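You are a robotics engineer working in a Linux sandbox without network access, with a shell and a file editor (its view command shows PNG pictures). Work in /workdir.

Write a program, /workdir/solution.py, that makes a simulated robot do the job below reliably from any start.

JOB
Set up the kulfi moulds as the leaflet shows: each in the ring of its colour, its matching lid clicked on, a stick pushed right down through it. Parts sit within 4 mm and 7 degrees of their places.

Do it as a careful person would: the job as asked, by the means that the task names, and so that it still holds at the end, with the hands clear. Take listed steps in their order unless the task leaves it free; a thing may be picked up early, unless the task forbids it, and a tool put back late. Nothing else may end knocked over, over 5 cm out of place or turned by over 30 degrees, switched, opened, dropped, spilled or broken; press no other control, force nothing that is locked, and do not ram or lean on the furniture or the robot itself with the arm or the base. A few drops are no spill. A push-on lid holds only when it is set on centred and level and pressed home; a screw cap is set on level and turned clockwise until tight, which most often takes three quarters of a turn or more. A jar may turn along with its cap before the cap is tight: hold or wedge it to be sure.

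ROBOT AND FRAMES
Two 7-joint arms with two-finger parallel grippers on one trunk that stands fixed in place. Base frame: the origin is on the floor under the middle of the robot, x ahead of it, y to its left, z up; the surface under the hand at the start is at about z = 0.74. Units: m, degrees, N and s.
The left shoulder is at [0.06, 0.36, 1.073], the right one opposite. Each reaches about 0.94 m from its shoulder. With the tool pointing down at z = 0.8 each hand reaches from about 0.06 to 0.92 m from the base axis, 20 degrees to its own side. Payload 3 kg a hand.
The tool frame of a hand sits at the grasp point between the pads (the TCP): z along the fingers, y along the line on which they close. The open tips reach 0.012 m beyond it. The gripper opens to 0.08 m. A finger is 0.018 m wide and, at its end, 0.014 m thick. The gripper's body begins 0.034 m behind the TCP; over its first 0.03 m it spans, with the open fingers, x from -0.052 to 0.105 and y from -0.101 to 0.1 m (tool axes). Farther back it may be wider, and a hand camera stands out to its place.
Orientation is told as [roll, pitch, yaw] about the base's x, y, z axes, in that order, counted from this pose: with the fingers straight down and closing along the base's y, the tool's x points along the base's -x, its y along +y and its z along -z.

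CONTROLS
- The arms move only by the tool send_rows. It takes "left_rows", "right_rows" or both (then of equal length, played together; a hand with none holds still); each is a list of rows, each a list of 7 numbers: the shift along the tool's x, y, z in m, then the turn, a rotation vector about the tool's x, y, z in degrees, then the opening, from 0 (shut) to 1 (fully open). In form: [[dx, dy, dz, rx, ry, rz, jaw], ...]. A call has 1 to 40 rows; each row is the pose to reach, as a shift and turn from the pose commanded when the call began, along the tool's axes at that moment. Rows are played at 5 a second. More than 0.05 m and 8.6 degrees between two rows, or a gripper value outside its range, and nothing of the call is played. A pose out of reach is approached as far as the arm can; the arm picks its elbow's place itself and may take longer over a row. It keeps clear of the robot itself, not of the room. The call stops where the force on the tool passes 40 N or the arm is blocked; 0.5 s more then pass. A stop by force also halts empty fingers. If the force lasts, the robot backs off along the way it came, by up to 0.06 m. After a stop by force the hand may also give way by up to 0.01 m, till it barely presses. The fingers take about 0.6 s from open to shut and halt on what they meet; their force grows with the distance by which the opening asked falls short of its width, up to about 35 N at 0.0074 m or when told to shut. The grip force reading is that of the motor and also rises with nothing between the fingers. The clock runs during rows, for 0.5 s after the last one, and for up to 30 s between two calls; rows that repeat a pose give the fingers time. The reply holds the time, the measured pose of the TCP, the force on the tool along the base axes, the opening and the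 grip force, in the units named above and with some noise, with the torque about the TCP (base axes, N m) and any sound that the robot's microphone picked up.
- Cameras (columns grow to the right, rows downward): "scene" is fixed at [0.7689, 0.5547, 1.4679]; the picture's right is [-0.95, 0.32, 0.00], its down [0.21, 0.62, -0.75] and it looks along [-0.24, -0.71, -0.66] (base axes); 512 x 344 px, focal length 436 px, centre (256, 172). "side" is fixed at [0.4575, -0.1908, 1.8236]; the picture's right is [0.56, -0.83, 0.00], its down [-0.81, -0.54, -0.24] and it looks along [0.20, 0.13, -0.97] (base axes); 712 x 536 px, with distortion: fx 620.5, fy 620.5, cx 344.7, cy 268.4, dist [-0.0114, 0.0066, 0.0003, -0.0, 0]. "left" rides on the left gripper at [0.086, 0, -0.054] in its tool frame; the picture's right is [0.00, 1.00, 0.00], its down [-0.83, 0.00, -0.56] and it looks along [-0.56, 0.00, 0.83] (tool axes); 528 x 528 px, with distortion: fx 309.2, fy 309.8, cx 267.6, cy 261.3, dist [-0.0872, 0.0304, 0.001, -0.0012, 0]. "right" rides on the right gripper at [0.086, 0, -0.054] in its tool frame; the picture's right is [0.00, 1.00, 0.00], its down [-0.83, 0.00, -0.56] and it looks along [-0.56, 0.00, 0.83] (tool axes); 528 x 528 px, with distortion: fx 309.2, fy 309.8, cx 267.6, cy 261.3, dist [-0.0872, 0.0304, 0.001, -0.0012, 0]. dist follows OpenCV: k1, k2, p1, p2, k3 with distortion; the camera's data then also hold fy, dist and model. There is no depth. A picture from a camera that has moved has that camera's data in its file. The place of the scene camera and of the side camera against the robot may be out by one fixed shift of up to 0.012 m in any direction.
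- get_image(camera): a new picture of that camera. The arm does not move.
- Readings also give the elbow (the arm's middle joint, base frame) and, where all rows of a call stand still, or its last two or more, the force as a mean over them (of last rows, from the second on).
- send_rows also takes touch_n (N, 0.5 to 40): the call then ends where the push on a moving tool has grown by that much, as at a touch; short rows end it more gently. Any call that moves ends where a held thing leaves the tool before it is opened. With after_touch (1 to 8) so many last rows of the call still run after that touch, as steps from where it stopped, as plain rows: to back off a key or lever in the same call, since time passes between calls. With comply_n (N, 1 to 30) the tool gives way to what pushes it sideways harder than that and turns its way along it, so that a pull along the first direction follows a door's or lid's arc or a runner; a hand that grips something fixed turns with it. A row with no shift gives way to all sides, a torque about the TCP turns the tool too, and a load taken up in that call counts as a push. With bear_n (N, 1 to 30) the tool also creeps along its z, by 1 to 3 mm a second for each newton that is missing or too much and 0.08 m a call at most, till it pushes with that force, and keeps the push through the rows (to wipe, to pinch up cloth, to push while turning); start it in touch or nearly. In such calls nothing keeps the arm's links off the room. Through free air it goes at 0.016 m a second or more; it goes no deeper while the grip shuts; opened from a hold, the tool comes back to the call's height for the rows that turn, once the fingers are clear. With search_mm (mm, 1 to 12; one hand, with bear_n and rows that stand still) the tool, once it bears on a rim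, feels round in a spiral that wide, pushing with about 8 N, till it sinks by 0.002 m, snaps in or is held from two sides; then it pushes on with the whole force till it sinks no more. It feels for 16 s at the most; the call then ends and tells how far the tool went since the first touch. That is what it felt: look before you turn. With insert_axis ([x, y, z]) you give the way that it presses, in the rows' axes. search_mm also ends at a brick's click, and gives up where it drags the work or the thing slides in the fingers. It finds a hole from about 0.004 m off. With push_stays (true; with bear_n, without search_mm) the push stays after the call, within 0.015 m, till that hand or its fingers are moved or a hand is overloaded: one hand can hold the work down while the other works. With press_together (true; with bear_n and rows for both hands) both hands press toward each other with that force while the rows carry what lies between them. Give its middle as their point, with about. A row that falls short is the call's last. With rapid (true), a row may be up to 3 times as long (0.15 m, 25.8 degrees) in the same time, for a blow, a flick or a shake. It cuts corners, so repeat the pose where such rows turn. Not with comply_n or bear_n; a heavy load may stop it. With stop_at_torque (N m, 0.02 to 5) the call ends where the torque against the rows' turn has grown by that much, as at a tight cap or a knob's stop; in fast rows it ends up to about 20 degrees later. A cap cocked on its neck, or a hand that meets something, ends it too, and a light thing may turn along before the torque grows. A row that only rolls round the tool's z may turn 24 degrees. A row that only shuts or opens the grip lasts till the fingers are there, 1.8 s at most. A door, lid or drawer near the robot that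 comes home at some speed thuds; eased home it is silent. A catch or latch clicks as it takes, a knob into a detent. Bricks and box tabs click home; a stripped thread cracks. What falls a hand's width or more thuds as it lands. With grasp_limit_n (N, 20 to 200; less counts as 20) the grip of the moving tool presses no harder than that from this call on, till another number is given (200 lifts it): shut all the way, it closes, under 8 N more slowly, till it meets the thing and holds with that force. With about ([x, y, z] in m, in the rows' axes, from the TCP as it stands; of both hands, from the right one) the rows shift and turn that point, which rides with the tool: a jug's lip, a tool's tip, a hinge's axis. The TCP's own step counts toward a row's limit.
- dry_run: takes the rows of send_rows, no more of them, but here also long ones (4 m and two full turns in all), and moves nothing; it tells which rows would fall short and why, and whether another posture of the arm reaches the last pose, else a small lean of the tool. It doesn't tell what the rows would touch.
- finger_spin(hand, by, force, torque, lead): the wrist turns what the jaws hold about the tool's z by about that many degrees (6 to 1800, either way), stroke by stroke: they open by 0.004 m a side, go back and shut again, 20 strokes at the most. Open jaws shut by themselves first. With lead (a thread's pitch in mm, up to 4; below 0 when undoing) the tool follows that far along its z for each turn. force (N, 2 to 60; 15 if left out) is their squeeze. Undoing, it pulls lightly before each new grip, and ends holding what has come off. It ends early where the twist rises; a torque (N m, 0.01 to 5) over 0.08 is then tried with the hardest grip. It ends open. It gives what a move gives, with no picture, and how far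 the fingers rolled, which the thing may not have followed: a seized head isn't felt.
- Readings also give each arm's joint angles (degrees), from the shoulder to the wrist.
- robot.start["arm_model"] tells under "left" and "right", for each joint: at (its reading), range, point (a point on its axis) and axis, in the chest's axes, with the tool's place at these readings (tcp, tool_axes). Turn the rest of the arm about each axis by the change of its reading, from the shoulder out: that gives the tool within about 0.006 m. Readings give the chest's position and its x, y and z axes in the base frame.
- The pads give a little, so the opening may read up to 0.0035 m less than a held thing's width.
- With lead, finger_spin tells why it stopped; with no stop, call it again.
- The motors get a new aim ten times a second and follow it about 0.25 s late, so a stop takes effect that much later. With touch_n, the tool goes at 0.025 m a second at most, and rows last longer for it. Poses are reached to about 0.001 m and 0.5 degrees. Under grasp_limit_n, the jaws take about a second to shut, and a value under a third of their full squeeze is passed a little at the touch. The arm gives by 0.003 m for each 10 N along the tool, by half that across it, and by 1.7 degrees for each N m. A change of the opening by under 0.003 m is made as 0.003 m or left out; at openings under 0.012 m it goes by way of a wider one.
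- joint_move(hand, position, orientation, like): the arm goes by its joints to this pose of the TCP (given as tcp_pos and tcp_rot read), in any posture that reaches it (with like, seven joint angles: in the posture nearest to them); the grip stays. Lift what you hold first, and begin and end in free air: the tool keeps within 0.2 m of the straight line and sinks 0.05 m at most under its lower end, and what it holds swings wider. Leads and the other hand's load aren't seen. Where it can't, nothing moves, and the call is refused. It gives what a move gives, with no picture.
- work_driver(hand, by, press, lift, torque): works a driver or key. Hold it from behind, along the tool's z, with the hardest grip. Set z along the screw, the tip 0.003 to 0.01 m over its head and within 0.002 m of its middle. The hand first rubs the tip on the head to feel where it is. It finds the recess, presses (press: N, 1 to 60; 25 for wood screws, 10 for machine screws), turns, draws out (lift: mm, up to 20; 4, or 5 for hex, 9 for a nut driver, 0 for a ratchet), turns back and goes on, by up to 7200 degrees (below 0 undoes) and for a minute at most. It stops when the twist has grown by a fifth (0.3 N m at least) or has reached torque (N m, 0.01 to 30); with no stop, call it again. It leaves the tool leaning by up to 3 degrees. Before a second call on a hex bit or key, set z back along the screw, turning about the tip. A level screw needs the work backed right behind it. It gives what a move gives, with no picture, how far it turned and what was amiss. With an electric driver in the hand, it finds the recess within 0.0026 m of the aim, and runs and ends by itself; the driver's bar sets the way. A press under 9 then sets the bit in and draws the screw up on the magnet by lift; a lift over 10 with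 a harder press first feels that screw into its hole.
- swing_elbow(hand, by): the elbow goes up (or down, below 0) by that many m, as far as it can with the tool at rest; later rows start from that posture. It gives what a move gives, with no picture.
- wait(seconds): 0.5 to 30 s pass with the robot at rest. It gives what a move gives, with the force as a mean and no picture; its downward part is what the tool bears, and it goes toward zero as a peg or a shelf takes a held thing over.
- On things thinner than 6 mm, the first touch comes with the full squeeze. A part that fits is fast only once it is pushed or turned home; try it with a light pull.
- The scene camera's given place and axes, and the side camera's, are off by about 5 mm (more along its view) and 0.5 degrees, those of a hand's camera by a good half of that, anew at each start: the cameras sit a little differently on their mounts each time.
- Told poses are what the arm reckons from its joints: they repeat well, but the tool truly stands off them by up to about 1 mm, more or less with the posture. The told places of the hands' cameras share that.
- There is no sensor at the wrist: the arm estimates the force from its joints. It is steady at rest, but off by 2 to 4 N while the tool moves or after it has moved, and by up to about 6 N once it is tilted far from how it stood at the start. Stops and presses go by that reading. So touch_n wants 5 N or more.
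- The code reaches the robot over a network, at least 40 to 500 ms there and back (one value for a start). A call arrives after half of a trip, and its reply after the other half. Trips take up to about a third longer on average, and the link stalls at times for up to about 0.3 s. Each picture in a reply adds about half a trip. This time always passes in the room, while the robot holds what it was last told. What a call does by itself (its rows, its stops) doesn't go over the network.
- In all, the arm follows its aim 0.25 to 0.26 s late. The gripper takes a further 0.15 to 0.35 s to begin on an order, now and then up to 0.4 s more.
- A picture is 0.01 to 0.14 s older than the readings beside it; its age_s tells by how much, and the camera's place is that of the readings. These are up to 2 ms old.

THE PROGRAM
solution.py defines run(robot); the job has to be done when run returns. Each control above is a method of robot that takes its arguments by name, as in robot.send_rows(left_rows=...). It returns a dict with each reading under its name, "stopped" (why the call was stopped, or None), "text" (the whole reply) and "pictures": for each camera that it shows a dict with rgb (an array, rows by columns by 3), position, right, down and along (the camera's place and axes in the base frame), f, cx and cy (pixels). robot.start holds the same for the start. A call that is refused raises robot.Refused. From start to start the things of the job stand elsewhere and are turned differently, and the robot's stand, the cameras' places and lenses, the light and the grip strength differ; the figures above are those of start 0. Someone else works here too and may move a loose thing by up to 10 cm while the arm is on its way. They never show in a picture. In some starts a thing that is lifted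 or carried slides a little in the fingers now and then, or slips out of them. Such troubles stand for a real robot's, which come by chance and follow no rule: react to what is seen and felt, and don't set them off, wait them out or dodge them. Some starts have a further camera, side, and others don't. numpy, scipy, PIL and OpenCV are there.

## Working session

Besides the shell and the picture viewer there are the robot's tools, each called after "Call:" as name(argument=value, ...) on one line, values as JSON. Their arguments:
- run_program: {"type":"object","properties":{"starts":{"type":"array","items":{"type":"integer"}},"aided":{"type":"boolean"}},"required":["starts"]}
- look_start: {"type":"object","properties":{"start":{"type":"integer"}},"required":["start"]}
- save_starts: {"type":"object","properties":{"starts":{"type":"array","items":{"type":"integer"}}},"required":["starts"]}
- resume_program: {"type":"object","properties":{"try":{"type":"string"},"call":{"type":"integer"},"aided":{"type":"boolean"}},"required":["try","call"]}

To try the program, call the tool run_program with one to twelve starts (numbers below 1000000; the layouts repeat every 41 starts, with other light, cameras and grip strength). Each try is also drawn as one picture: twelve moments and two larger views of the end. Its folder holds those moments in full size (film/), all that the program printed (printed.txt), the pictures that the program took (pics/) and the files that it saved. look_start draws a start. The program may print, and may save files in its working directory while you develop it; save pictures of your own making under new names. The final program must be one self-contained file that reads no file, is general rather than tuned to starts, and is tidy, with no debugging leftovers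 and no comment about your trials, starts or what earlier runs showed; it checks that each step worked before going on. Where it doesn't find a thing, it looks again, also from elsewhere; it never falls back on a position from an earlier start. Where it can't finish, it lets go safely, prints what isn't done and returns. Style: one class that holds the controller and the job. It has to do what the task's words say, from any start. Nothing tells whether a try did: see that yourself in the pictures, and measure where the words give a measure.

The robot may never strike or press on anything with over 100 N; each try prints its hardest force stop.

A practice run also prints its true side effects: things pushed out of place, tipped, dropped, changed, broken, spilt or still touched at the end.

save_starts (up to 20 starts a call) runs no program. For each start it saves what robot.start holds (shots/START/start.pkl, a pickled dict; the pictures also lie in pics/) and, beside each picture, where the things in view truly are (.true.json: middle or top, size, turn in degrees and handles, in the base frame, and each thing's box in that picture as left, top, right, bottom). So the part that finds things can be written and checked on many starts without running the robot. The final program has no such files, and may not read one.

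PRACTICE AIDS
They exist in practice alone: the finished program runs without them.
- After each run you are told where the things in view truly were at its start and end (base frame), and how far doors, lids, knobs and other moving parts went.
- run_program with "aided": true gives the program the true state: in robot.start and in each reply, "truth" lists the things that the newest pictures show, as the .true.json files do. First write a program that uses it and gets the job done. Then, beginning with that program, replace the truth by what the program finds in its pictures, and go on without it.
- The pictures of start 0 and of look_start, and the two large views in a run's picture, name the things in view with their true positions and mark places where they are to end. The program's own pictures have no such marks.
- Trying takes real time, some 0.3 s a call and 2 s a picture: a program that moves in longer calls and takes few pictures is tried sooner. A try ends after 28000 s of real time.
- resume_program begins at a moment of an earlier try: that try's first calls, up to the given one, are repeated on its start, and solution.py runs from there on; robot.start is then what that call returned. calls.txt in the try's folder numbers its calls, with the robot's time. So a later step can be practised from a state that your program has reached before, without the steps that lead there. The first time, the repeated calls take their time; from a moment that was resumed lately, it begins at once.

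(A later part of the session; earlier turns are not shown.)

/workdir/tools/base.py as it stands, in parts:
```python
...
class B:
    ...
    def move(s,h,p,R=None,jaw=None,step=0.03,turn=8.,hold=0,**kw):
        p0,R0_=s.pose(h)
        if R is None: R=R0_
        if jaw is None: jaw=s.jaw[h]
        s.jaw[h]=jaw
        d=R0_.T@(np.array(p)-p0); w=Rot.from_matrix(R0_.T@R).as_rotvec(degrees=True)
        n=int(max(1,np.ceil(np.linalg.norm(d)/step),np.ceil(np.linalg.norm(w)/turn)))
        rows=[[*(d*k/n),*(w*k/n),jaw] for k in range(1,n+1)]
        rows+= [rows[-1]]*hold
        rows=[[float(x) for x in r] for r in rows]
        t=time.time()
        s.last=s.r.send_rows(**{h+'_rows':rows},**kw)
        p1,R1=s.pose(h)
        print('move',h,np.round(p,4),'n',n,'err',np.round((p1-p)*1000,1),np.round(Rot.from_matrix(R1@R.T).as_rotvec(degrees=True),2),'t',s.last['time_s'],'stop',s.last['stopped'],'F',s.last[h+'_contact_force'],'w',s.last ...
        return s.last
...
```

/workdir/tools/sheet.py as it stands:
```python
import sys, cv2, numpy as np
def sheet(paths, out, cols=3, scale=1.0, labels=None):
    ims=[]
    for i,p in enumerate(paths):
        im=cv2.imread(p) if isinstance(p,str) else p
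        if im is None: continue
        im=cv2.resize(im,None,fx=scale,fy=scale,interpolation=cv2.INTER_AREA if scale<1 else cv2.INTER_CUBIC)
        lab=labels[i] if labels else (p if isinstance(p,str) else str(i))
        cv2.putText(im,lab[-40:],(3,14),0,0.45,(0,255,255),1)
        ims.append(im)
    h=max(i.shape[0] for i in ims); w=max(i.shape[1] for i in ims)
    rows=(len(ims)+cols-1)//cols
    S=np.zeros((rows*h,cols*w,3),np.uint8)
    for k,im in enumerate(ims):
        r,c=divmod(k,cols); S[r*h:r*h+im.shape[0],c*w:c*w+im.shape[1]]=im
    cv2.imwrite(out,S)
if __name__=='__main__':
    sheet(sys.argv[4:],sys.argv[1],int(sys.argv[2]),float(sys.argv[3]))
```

```bash
cd /workdir; P=runs/003_start0/pics; python3 tools/sheet.py view/a.png 2 1.5 $P/002_right.png $P/006_right.png $P/008_right.png $P/011_right.png;  python3 tools/sheet.py view/b.png 3 1.15 $P/014_right.png $P/020_left.png $P/022_left.png $P/025_left.png $P/026_right.png $P/030_left.png
```

```text
(no output)
```

View /workdir/view/a.png

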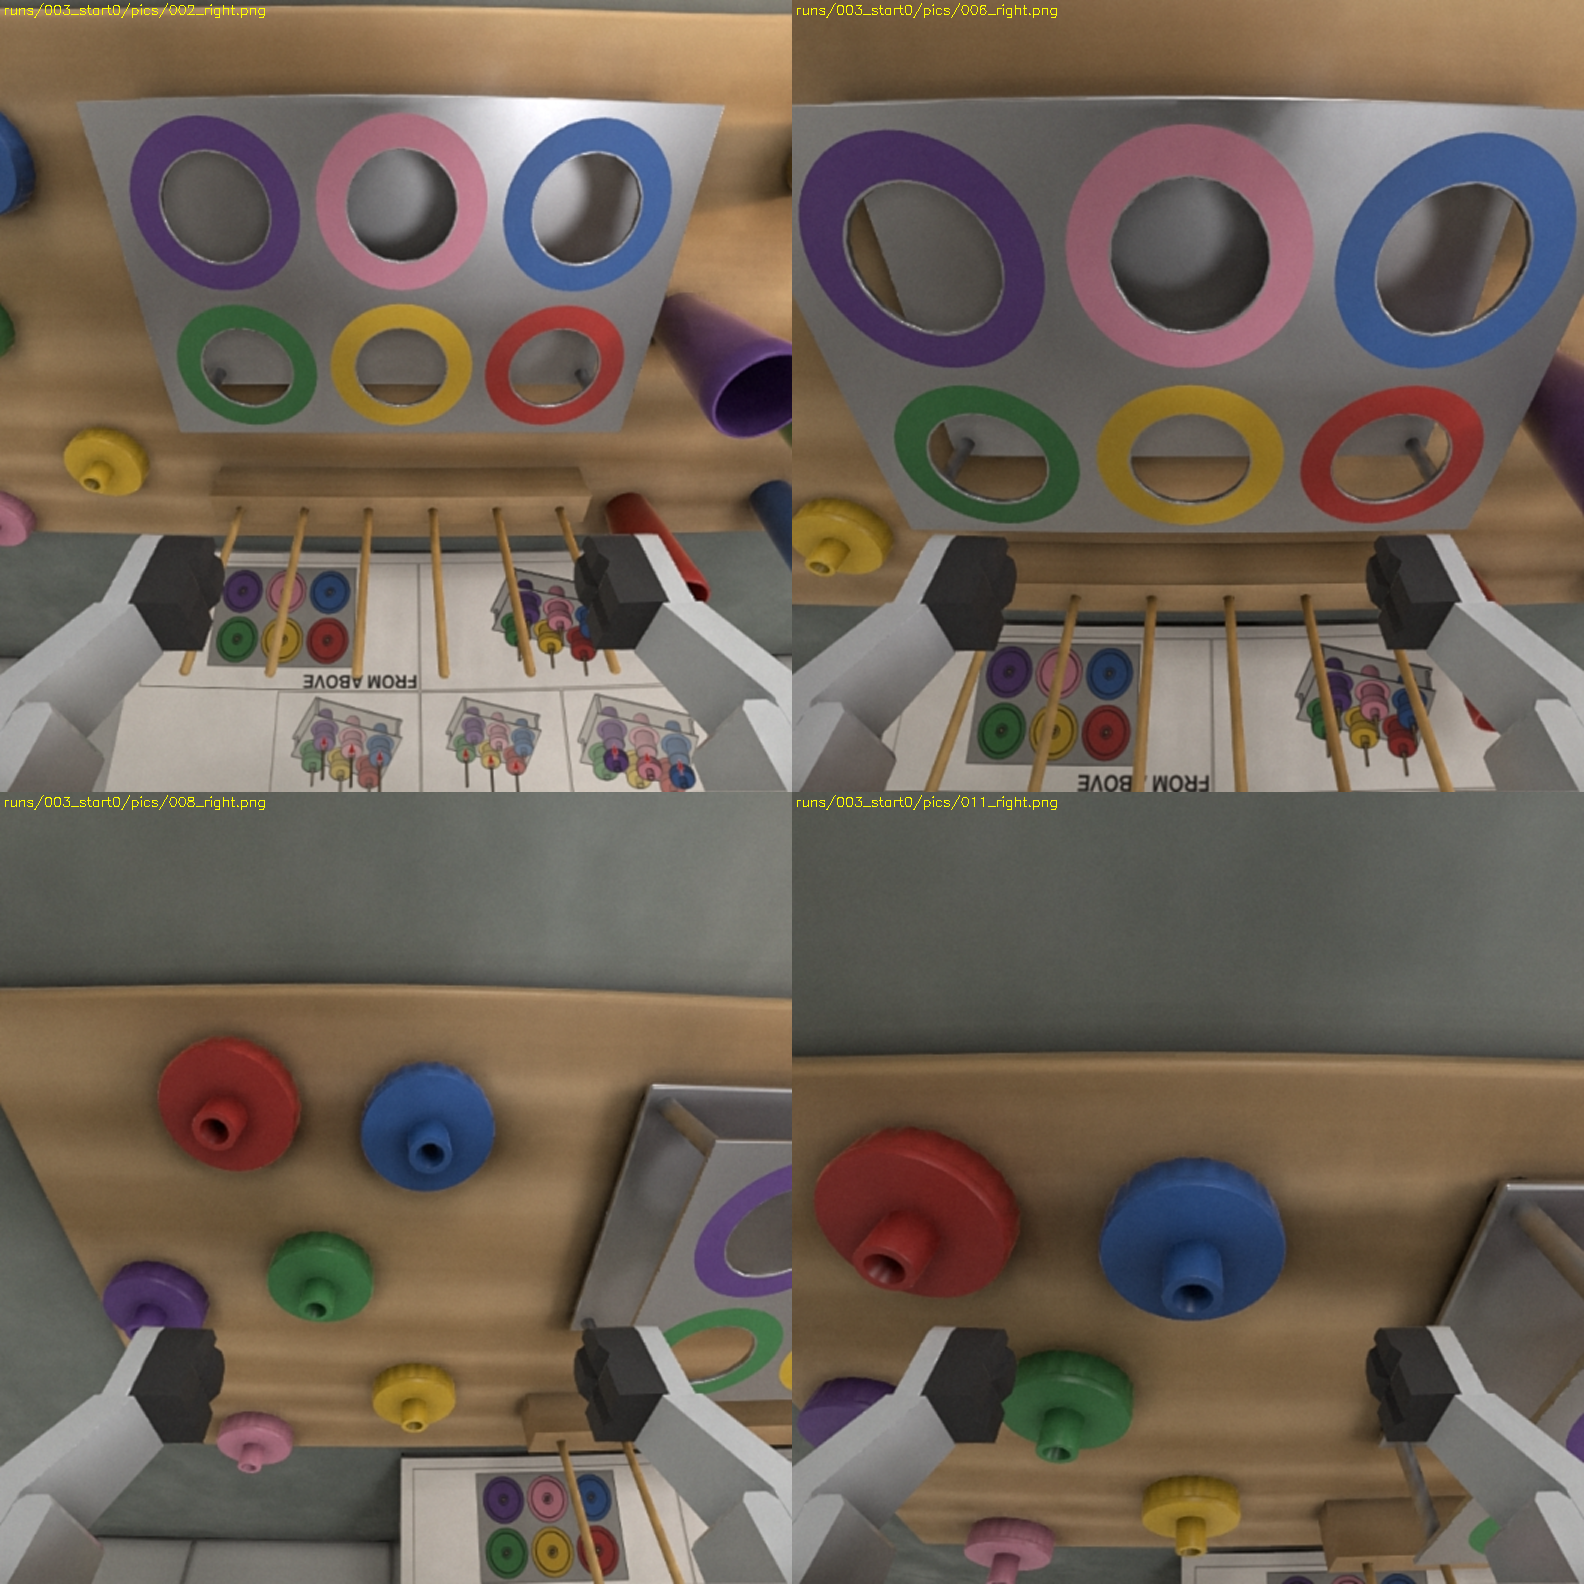

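View /workdir/view/b.png

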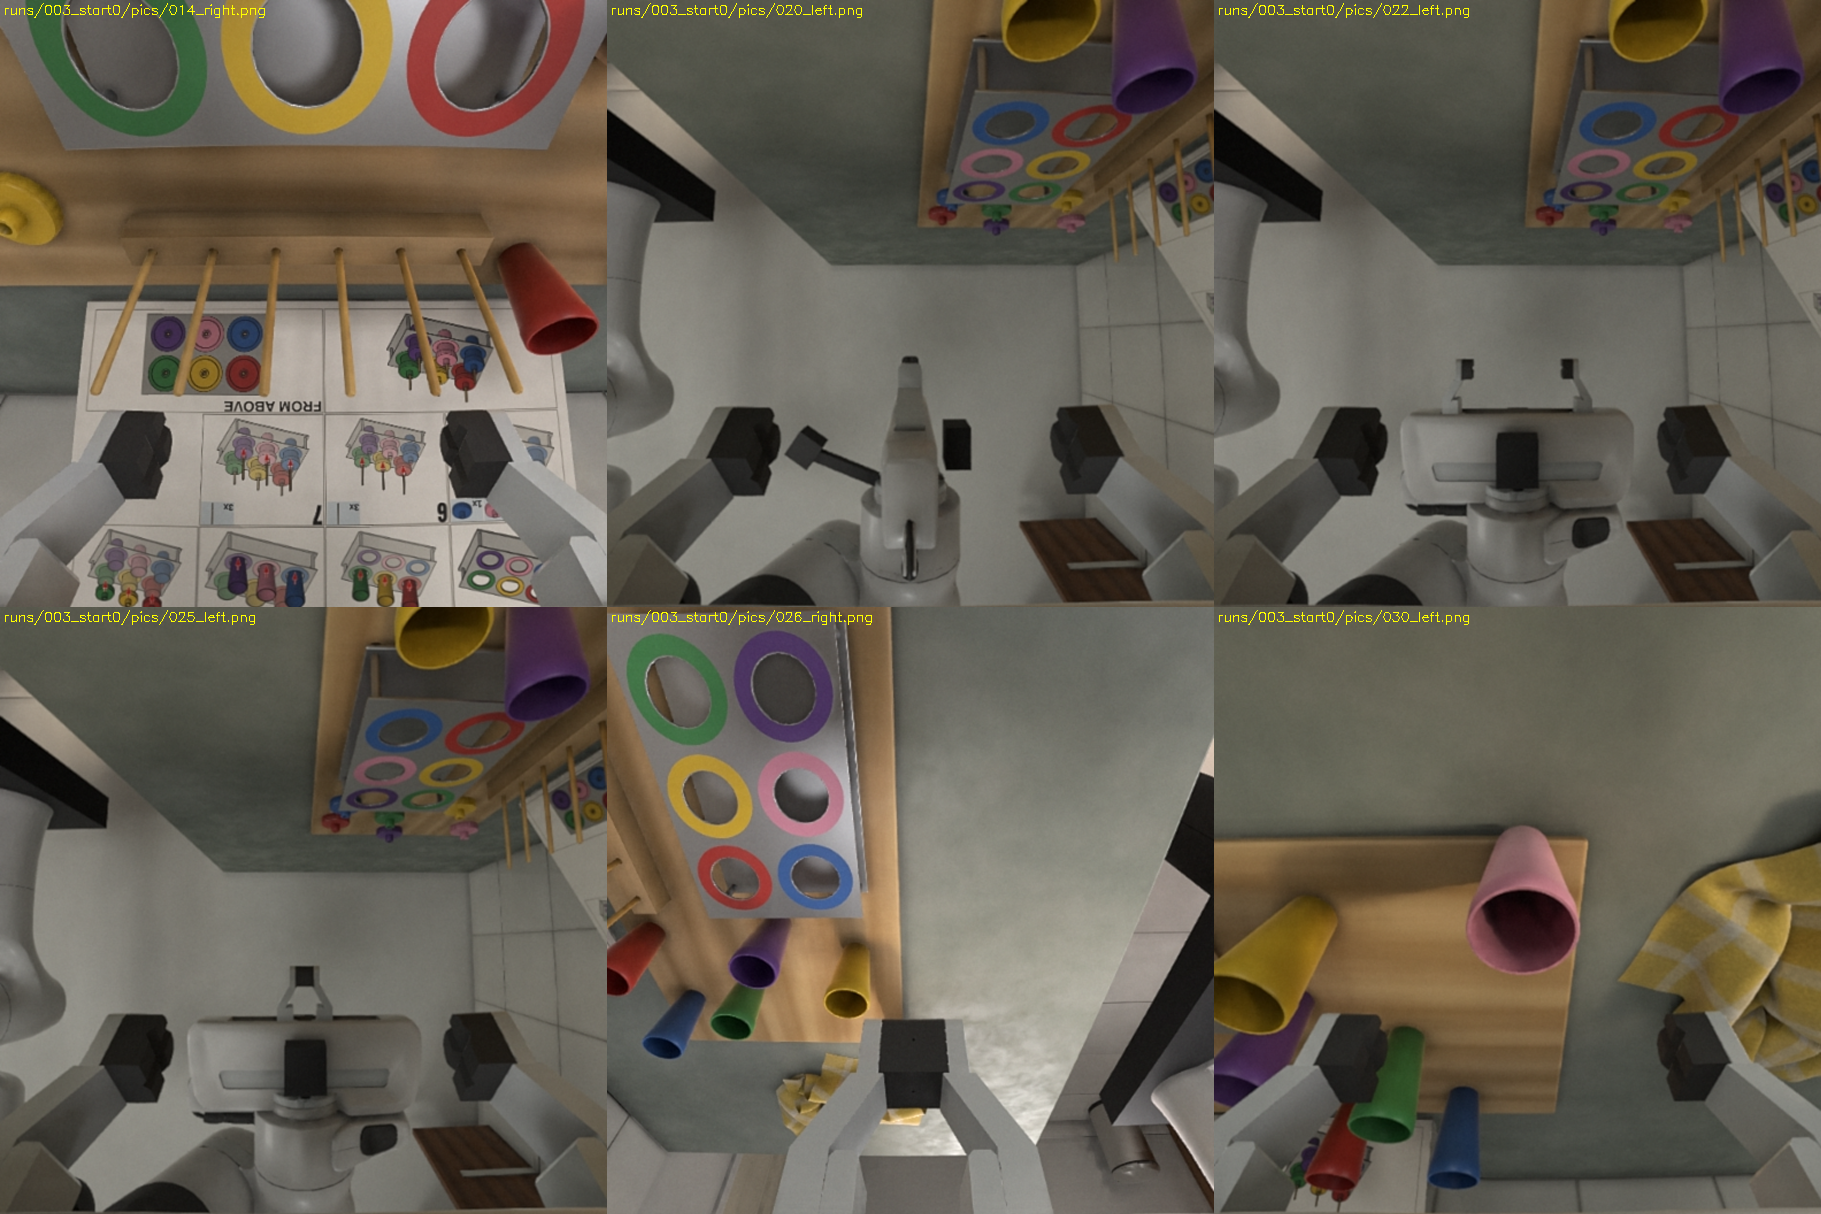

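```bash
cd /workdir; cat > tools/cam.py <<'E'
import numpy as np, cv2, pickle, json
from scipy.spatial.transform import Rotation as Rot
R0=np.diag([-1.,1.,-1.])
def rot_of(rpy): return Rot.from_euler('xyz',rpy,degrees=True).as_matrix()@R0
class Cam:
    def __init__(s,p):
        s.rgb=p.get('rgb'); s.pos=np.array(p['position'],float); s.R=np.array([p['right'],p['down'],p['along']],float).T
        s.f=np.array([p['f'],p.get('fy',p['f'])]); s.c=np.array([p['cx'],p['cy']]); s.d=np.array(p.get('dist',[0]*5),float)
    def proj(s,P):
        q=(np.asarray(P,float)-s.pos)@s.R; x=q[...,0]/q[...,2]; y=q[...,1]/q[...,2]; k1,k2,p1,p2,k3=s.d; r2=x*x+y*y
        g=1+r2*(k1+r2*(k2+r2*k3))
        return np.stack([x*g+2*p1*x*y+p2*(r2+2*x*x),y*g+p1*(r2+2*y*y)+2*p2*x*y],-1)*s.f+s.c
    def ray(s,uv):
        K=np.array([[s.f[0],0,s.c[0]],[0,s.f[1],s.c[1]],[0,0,1]])
        n=cv2.undistortPoints(np.asarray(uv,float).reshape(-1,1,2),K,s.d).reshape(-1,2)
        return np.c_[n,np.ones(len(n))]@s.R.T
    def plane(s,uv,n,p0):
        d=s.ray(uv); t=((np.array(p0)-s.pos)@np.array(n))/(d@np.array(n)); return s.pos+d*t[:,None]
    def rectify(s,o,ex,ey,w,h,res):
        gx,gy=np.meshgrid(np.arange(w),np.arange(h))
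        P=np.array(o)+gx[...,None]*res*np.array(ex)+gy[...,None]*res*np.array(ey)
        uv=s.proj(P).astype(np.float32)
        return cv2.remap(s.rgb,uv[...,0],uv[...,1],cv2.INTER_CUBIC)
def load(f):
    r,st=pickle.load(open(f,'rb')); p=list(r['pictures'].values())[0]; return Cam(p),st
def grid(im,o,res,step=0.01,sx=1,sy=1):
    im=im.copy()
    for ax in (0,1):
        n=im.shape[1-ax]; s=(sx,sy)[ax]
        lo,hi=sorted([o[ax],o[ax]+s*n*res])
        for v in np.arange(np.ceil(lo/step),hi/step)*step:
            k=int(round((v-o[ax])/res*s)); ov=im.copy()
            if ax==0: cv2.line(ov,(k,0),(k,im.shape[0]),(0,255,255),1); cv2.putText(ov,'%d'%round(v*1000),(k+2,10),0,0.35,(255,255,0),1)
            else: cv2.line(ov,(0,k),(im.shape[1],k),(0,255,255),1); cv2.putText(ov,'%d'%round(v*1000),(2,k-2),0,0.35,(255,255,0),1)
            im=cv2.addWeighted(ov,0.5,im,0.5,0)
    return im
E
python3 - <<'E'
import sys; sys.path.insert(0,'tools')
from cam import *
D='runs/003_start0/'
out=[]
for f,ax in (('shot_006_left.pkl',0),('shot_007_left.pkl',1),('shot_008_left.pkl',1)):
    c,st=load(D+f); p=np.array(st['right_tcp_pos']); R=rot_of(st['right_tcp_rot'])
    res=0.0004
    im=c.rectify(p+R[:,ax]*-0.12+R[:,2]*-0.2,R[:,ax],R[:,2],600,570,res)
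    im=np.clip(im.astype(float)*1.6,0,255).astype(np.uint8)
    out.append(grid(im,(-0.12,-0.2),res,0.02))
cv2.imwrite('view/a.png',np.hstack(out)[...,::-1])
for f in ('shot_001_right.pkl','shot_002_right.pkl','shot_005_right.pkl','shot_009_right.pkl'):
    c,st=load(D+f); p=np.array(st['right_tcp_pos']); R=rot_of(st['right_tcp_rot'])
    print(np.round(R.T@(c.pos-p),4), np.round(R.T@c.R,4).T.tolist())
E
```

```text
[ 0.0863  0.0005 -0.0543] [[0.0011, 1.0, 0.0006], [-0.8269, 0.0012, -0.5625], [-0.5625, 0.0002, 0.8269]]
[ 0.0866  0.0006 -0.0538] [[0.0014, 1.0, 0.0005], [-0.8268, 0.0014, -0.5625], [-0.5625, 0.0004, 0.8268]]
[ 0.0858  0.0003 -0.0544] [[0.0, 1.0, -0.0019], [-0.8264, -0.001, -0.5631], [-0.5631, 0.0015, 0.8264]]
[ 0.0858  0.0001 -0.0539] [[0.0026, 1.0, 0.0005], [-0.8266, 0.0024, -0.5627], [-0.5628, 0.0012, 0.8266]]
```

View /workdir/view/a.png

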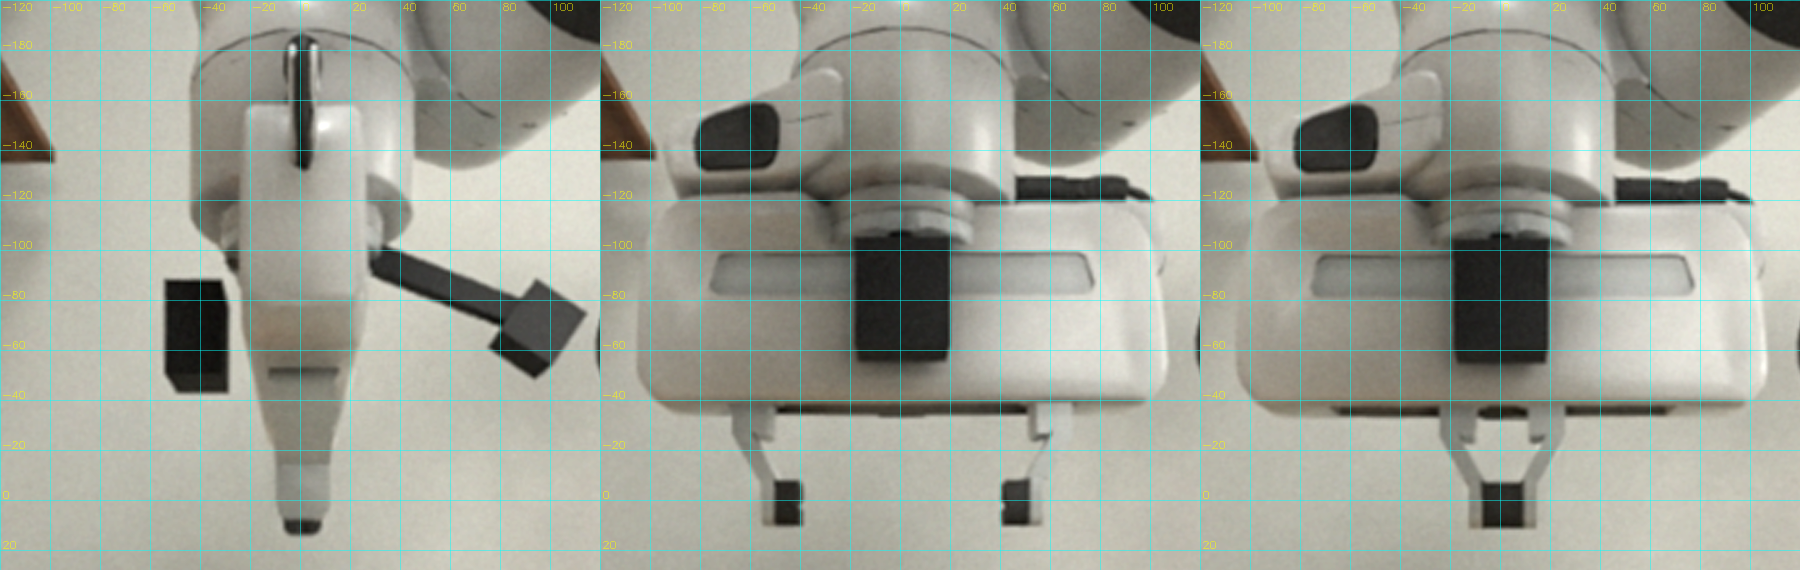

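```bash
cd /workdir; cat > tools/m1.py <<'E'
import sys; sys.path.insert(0,'tools')
from cam import *
from scipy.optimize import least_squares
from scipy.ndimage import map_coordinates
D='runs/003_start0/'
cams=[load(D+f)[0] for f in ('shot_001_right.pkl','shot_002_right.pkl','shot_005_right.pkl','shot_009_right.pkl')]
import copy
def corr(c,e):
    d=copy.copy(c); d.pos=c.pos+c.R@e[:3]; d.R=c.R@Rot.from_rotvec(e[3:6]).as_matrix(); return d
a=np.linspace(0,2*np.pi,72,endpoint=False)
def pts(p,r):
    x,y,z,yaw,sx,sy=p[:6]
    out=[]
    for i in (-.5,.5):
        for j in (-1,0,1):
            cx=x+np.cos(yaw)*i*sx-np.sin(yaw)*j*sy; cy=y+np.sin(yaw)*i*sx+np.cos(yaw)*j*sy
            out.append(np.c_[cx+r*np.cos(a),cy+r*np.sin(a),np.full(len(a),z)])
    return np.vstack(out)
def meas(c,P,P2,reach):
    uv=c.proj(P); n=c.proj(P2)-uv
    uvr=uv.reshape(6,-1,2); t=(np.roll(uvr,-1,1)-np.roll(uvr,1,1)).reshape(-1,2); m=np.c_[t[:,1],-t[:,0]]; m/=np.linalg.norm(m,axis=1)[:,None]; m*=np.sign((m*n).sum(1))[:,None]
    s=np.arange(-reach-1,reach+1.01,0.25); q=uv[:,None]+m[:,None]*s[None,:,None]
    im=cv2.GaussianBlur(c.rgb.astype(np.float32),(0,0),0.7); im=im-im.mean(2,keepdims=True)
    pr=cv2.remap(im,q[...,0].astype(np.float32),q[...,1].astype(np.float32),cv2.INTER_CUBIC)
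    sat=np.linalg.norm(pr,axis=2)
    g=sat[:,:-4]-sat[:,4:]; s2=s[2:-2]
    return uv,m,g,s2
p=np.array([0.68,-0.16,0.79,0,0.062,0.062,0.029,0.019]); e=np.zeros(6)
print(cams[0].plane([[268,135],[268,243],[143,135],[392,135]],[0,0,1],[0,0,0.79]))
for reach in (12,8,4,2,2):
    M=[]
    for ci,c in enumerate(cams):
        cc=corr(c,e)
        for k,sg in ((6,1),(7,-1)):
            uv,m,g,s=meas(cc,pts(p,p[k]),pts(p,p[k]+1e-3),reach); g=g*sg
            i=g.argmax(1); ok=(g.max(1)>8)&(uv.min(1)>12)&(uv.max(1)<515)&(i>0)&(i<len(s)-1)
            w=np.maximum(g-0.6*g.max(1,keepdims=True),0); off=(w*s).sum(1)/(w.sum(1)+1e-9)
            M.append((ci,k,ok,uv+m*off[:,None],m))
    def res(x):
        return np.concatenate([((corr(cams[ci],x[8:]).proj(pts(x,x[k]))-q)*m).sum(1)[ok] for ci,k,ok,q,m in M])
    r=least_squares(res,np.r_[p,e],loss='soft_l1',f_scale=0.3,x_scale=1e-3); p=r.x[:8]; e=r.x[8:]
    print(reach,np.round(p*1000,2),np.round(e[:3]*1000,2),np.round(np.degrees(e[3:]),3),np.median(abs(r.fun)),len(r.fun))
np.save('tools/e0.npy',e)
c=corr(cams[0],e)
im=c.rectify([0.86,0.0,p[2]],[0,-1,0],[-1,0,0],1000,900,0.0003)
A=grid(im,(0.0,0.86),0.0003,0.02,-1,-1)
c=corr(load(D+'shot_004_right.pkl')[0],e)
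out=[]
for z in (0.774,0.760):
    im=c.rectify([0.616+0.035,-0.35+0.035,z],[0,-1,0],[-1,0,0],450,450,0.00016); out.append(grid(im,(0.035,0.035),0.00016,0.005,-1,-1))
cv2.imwrite('view/a.png',np.hstack([A,np.vstack(out)])[...,::-1])
E
python3 tools/m1.py
```

```text
[[ 0.631581   -0.15996042  0.79      ]
 [ 0.70315549 -0.15999097  0.79      ]
 [ 0.63071675 -0.23175859  0.79      ]
 [ 0.63063763 -0.08856914  0.79      ]]
12 [ 670.77 -162.94  800.26    6.3    60.56   66.72   29.69   19.25] [-5.64  4.31  0.14] [1.093 0.904 0.495] 1.3726138878281686 1470
8 [ 6.6588e+02 -1.5984e+02  8.0056e+02  6.8000e-01  6.7900e+01  6.7860e+01
  3.0620e+01  2.0310e+01] [-0.39  1.08  0.11] [ 0.128  0.347 -0.104] 0.25999370353296736 2007
4 [ 6.6594e+02 -1.5960e+02  7.9819e+02  6.1000e-01  6.8030e+01  6.8070e+01
  3.0900e+01  2.0540e+01] [-0.09 -0.83  1.41] [-0.066  0.318 -0.116] 0.1254311067008655 2585
2 [ 6.6594e+02 -1.5962e+02  7.9822e+02  6.1000e-01  6.8020e+01  6.8060e+01
  3.0900e+01  2.0540e+01] [-0.12 -0.82  1.4 ] [-0.065  0.321 -0.113] 0.12722730596772797 2586
2 [ 6.6593e+02 -1.5962e+02  7.9823e+02  6.1000e-01  6.8020e+01  6.8060e+01
  3.0900e+01  2.0540e+01] [-0.12 -0.81  1.39] [-0.065  0.321 -0.114] 0.12721350105641133 2585
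```

View /workdir/view/a.png

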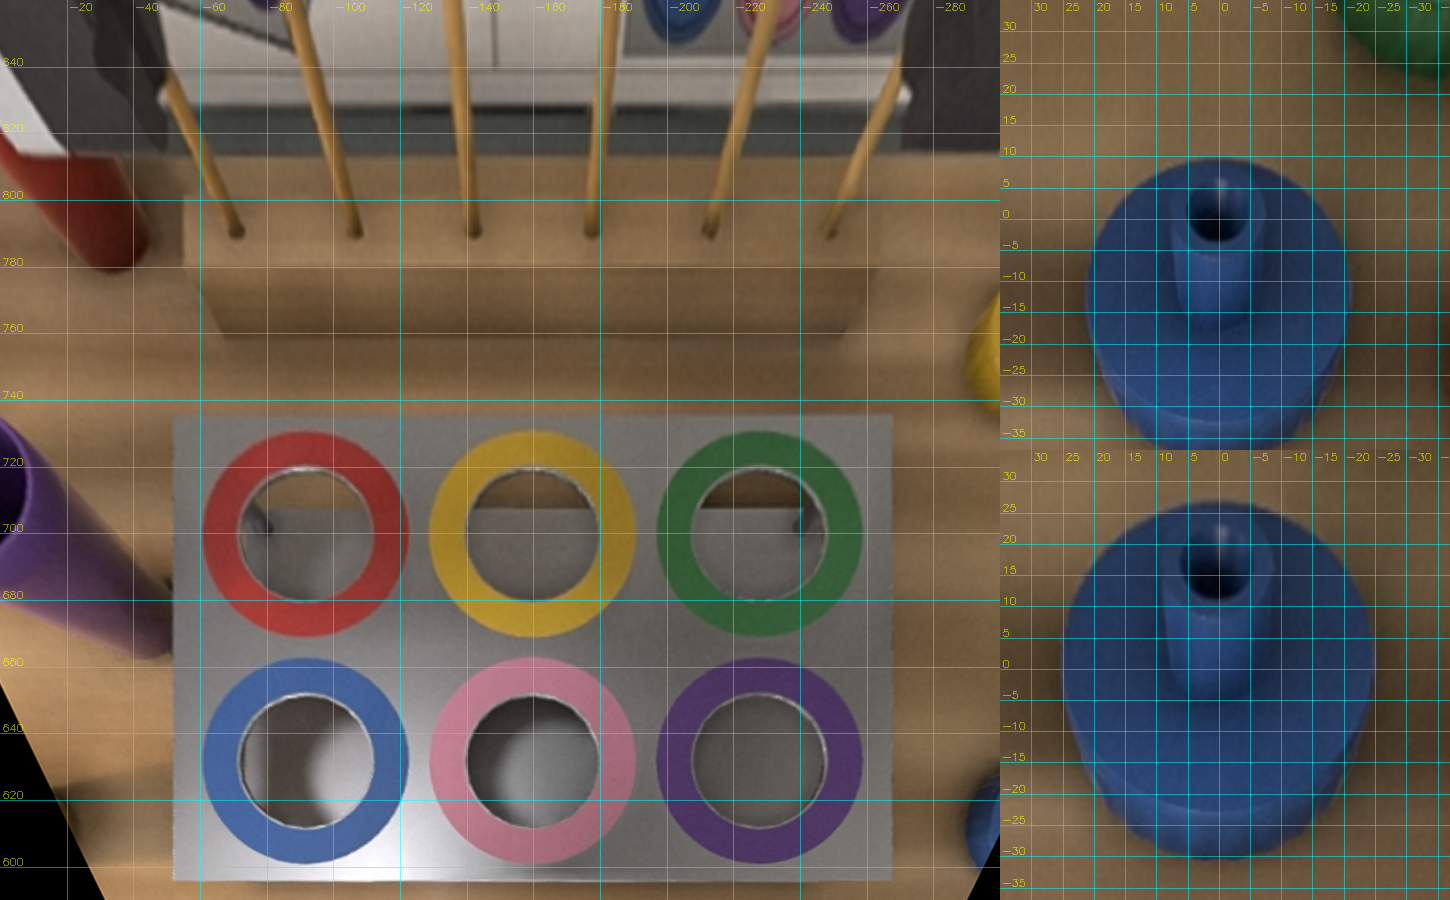

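```bash
cd /workdir; cat > tools/m2.py <<'E'
import sys; sys.path.insert(0,'tools')
from cam import *
import copy
def corr(c,e):
    d=copy.copy(c); d.pos=c.pos+c.R@e[:3]; d.R=c.R@Rot.from_rotvec(e[3:6]).as_matrix(); return d
st=pickle.load(open('shots/0/start.pkl','rb')); c=Cam(st['pictures']['side'])
b=c.plane([[366.5,145],[563.5,266]],[0,0,1],[0,0,0.743]); print('leaflet bottom',b)
print('top right',c.plane([[676,135.5]],[0,1,0],b[1]))
print('board',c.plane([[299,118],[639,329],[212,229]],[0,0,1],[0,0,0.749]))
st=pickle.load(open('shots/1/start.pkl','rb')); c=Cam(st['pictures']['side'])
b=c.plane([[50+345/3.5,120+748/3.5],[50+797/3.5,120+487/3.5]],[0,0,1],[0,0,0.743]); print('leaflet bottom',b)
print('top',c.plane([[50+42/3.5,120+186/3.5]],[0,1,0],b[0]),c.plane([[50+567/3.5,120+40/3.5]],[0,1,0],b[1]))
e=np.load('tools/e0.npy'); D='runs/003_start0/'
out=[]
c=corr(load(D+'shot_005_right.pkl')[0],e)
ctr=np.array([0.843,0.001,0.749]); d=ctr-c.pos; d[2]=0; d/=np.linalg.norm(d); ex=np.array([d[1],-d[0],0])
im=c.rectify(ctr-0.035*ex+[0,0,0.1],ex,[0,0,-1],460,800,0.00015); out.append(grid(im,(-0.035,0.1),0.00015,0.005,1,-1))
c=corr(load(D+'shot_004_right.pkl')[0],e)
ctr=np.array([0.696,-0.397,0.749]); d=ctr-c.pos; d[2]=0; d/=np.linalg.norm(d); ex=np.array([d[1],-d[0],0])
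im=c.rectify(ctr-0.035*ex+[0,0,0.07],ex,[0,0,-1],460,800,0.00015); out.append(grid(im,(-0.035,0.07),0.00015,0.005,1,-1))
c=load(D+'shot_010_left.pkl')[0]
im=c.rectify([0.572+0.05,0.163+0.035,0.824],[0,-1,0],[-1,0,0],460,800,0.00015); out.append(grid(im,(0.035,0.05),0.00015,0.005,-1,-1))
cv2.imwrite('view/a.png',np.clip(np.hstack(out)[...,::-1]*1.4,0,255).astype(np.uint8))
# colours
import colorsys
from collections import defaultdict
H=defaultdict(list)
for s in range(40):
    st=pickle.load(open(f'shots/{s}/start.pkl','rb'))
    T=json.load(open(f'shots/{s}/pics/000_scene.true.json'))['things']
    sk=np.mean([t['centre'] for t in T if 'stick' in t['name']],0)
    for h in ('left','right'):
        c=Cam(st['pictures'][h]); im=cv2.GaussianBlur(c.rgb,(0,0),1.0)
        def add(name,P):
            uv=c.proj(np.array(P)).reshape(-1,2); ok=(uv[:,0]>3)&(uv[:,0]<524)&(uv[:,1]>3)&(uv[:,1]<345)
            if ok.sum()<len(uv)*0.7: return
            v=np.median(im[uv[ok,1].round().astype(int),uv[ok,0].round().astype(int)],0)/255
            hh,ss,vv=colorsys.rgb_to_hsv(*v); H[name].append((((hh*360+60)%360)-60,ss,vv))
        a=np.linspace(0,6.28,20)
        for t in T:
            if 'lid' in t['name']: add(t['name'],np.array(t['centre'])+np.c_[0.016*np.cos(a),0.016*np.sin(a),0*a])
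        for n,(i,j) in dict(green=(1,-1),yellow=(1,0),red=(1,1),purple=(-1,-1),pink=(-1,0),blue=(-1,1)).items():
            add(n+' ring',np.array([sk[0]-0.15+0.034*i,sk[1]+0.068*j,0.798])+np.c_[0.026*np.cos(a),0.026*np.sin(a),0*a])
        add('wood',np.array([sk[0]-0.06,sk[1],0.749])+np.c_[0*a,(a-3)*0.01,0*a]+[-0.2,0,0])
        add('plate',np.array([sk[0]-0.15,sk[1],0.798])+np.array([[0,0.034,0],[0,-0.034,0],[0,0.1,0],[0,-0.1,0]]))
for k,v in sorted(H.items()):
    v=np.array(v); print(k.ljust(18),len(v),np.round(np.percentile(v,[0,10,50,90,100],axis=0).T,2).tolist())
E
python3 tools/m2.py; python3 tools/sheet.py view/b.png 6 0.55 shots/{1,2,3,4,5,6,7,8,9,10,11,12}/pics/000_{left,right}.png
```

```text
leaflet bottom [[ 0.89998114  0.05703669  0.743     ]
 [ 0.90118041 -0.36645902  0.743     ]]
top right [[ 1.06168039 -0.36645902  0.99452983]]
board [[ 0.87242998  0.19259341  0.749     ]
 [ 0.87307348 -0.53042332  0.749     ]
 [ 0.60367497  0.19726899  0.749     ]]
leaflet bottom [[ 0.8718022   0.25346796  0.743     ]
 [ 0.85711211 -0.16569436  0.743     ]]
top [[1.01846738 0.25346796 1.00603981]] [[ 1.00745235 -0.16569436  1.00984172]]
blue mould lid     39 [[215.66, 216.89, 218.28, 220.22, 221.4], [0.46, 0.48, 0.58, 0.62, 0.64], [0.38, 0.42, 0.48, 0.63, 0.76]]
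blue ring          55 [[215.51, 216.34, 218.72, 221.21, 245.81], [0.15, 0.43, 0.53, 0.58, 0.64], [0.35, 0.44, 0.52, 0.64, 0.7]]
green mould lid    44 [[109.76, 117.0, 123.06, 129.44, 135.37], [0.33, 0.43, 0.45, 0.47, 0.51], [0.29, 0.32, 0.39, 0.45, 0.59]]
green ring         54 [[90.91, 109.3, 121.2, 130.59, 138.35], [0.29, 0.31, 0.39, 0.42, 0.45], [0.32, 0.39, 0.45, 0.54, 0.68]]
pink ring          55 [[-29.59, -22.57, -14.89, -8.23, 5.68], [0.16, 0.26, 0.31, 0.34, 0.37], [0.54, 0.61, 0.75, 0.86, 1.0]]
plate              53 [[-9.23, 9.38, 25.0, 212.18, 282.86], [0.0, 0.03, 0.07, 0.14, 0.21], [0.29, 0.4, 0.46, 0.63, 0.95]]
purple ring        47 [[255.76, 264.35, 273.68, 281.47, 287.73], [0.27, 0.33, 0.39, 0.43, 0.46], [0.36, 0.4, 0.46, 0.57, 0.71]]
red mould lid      40 [[0.47, 1.56, 2.87, 3.99, 4.52], [0.61, 0.66, 0.7, 0.73, 0.75], [0.38, 0.41, 0.49, 0.58, 0.75]]
red ring           65 [[0.0, 1.87, 3.36, 5.55, 10.56], [0.35, 0.54, 0.62, 0.69, 0.71], [0.38, 0.48, 0.58, 0.7, 0.76]]
wood               54 [[34.47, 45.35, 65.86, 133.33, 170.77], [0.03, 0.05, 0.08, 0.14, 0.2], [0.29, 0.37, 0.44, 0.54, 0.7]]
yellow mould lid   40 [[38.16, 41.28, 43.8, 46.25, 48.28], [0.68, 0.71, 0.76, 0.79, 0.81], [0.46, 0.56, 0.64, 0.73, 0.95]]
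yellow ring        66 [[40.07, 42.05, 44.07, 46.87, 52.09], [0.41, 0.57, 0.67, 0.72, 0.76], [0.5, 0.59, 0.71, 0.84, 1.0]]
```

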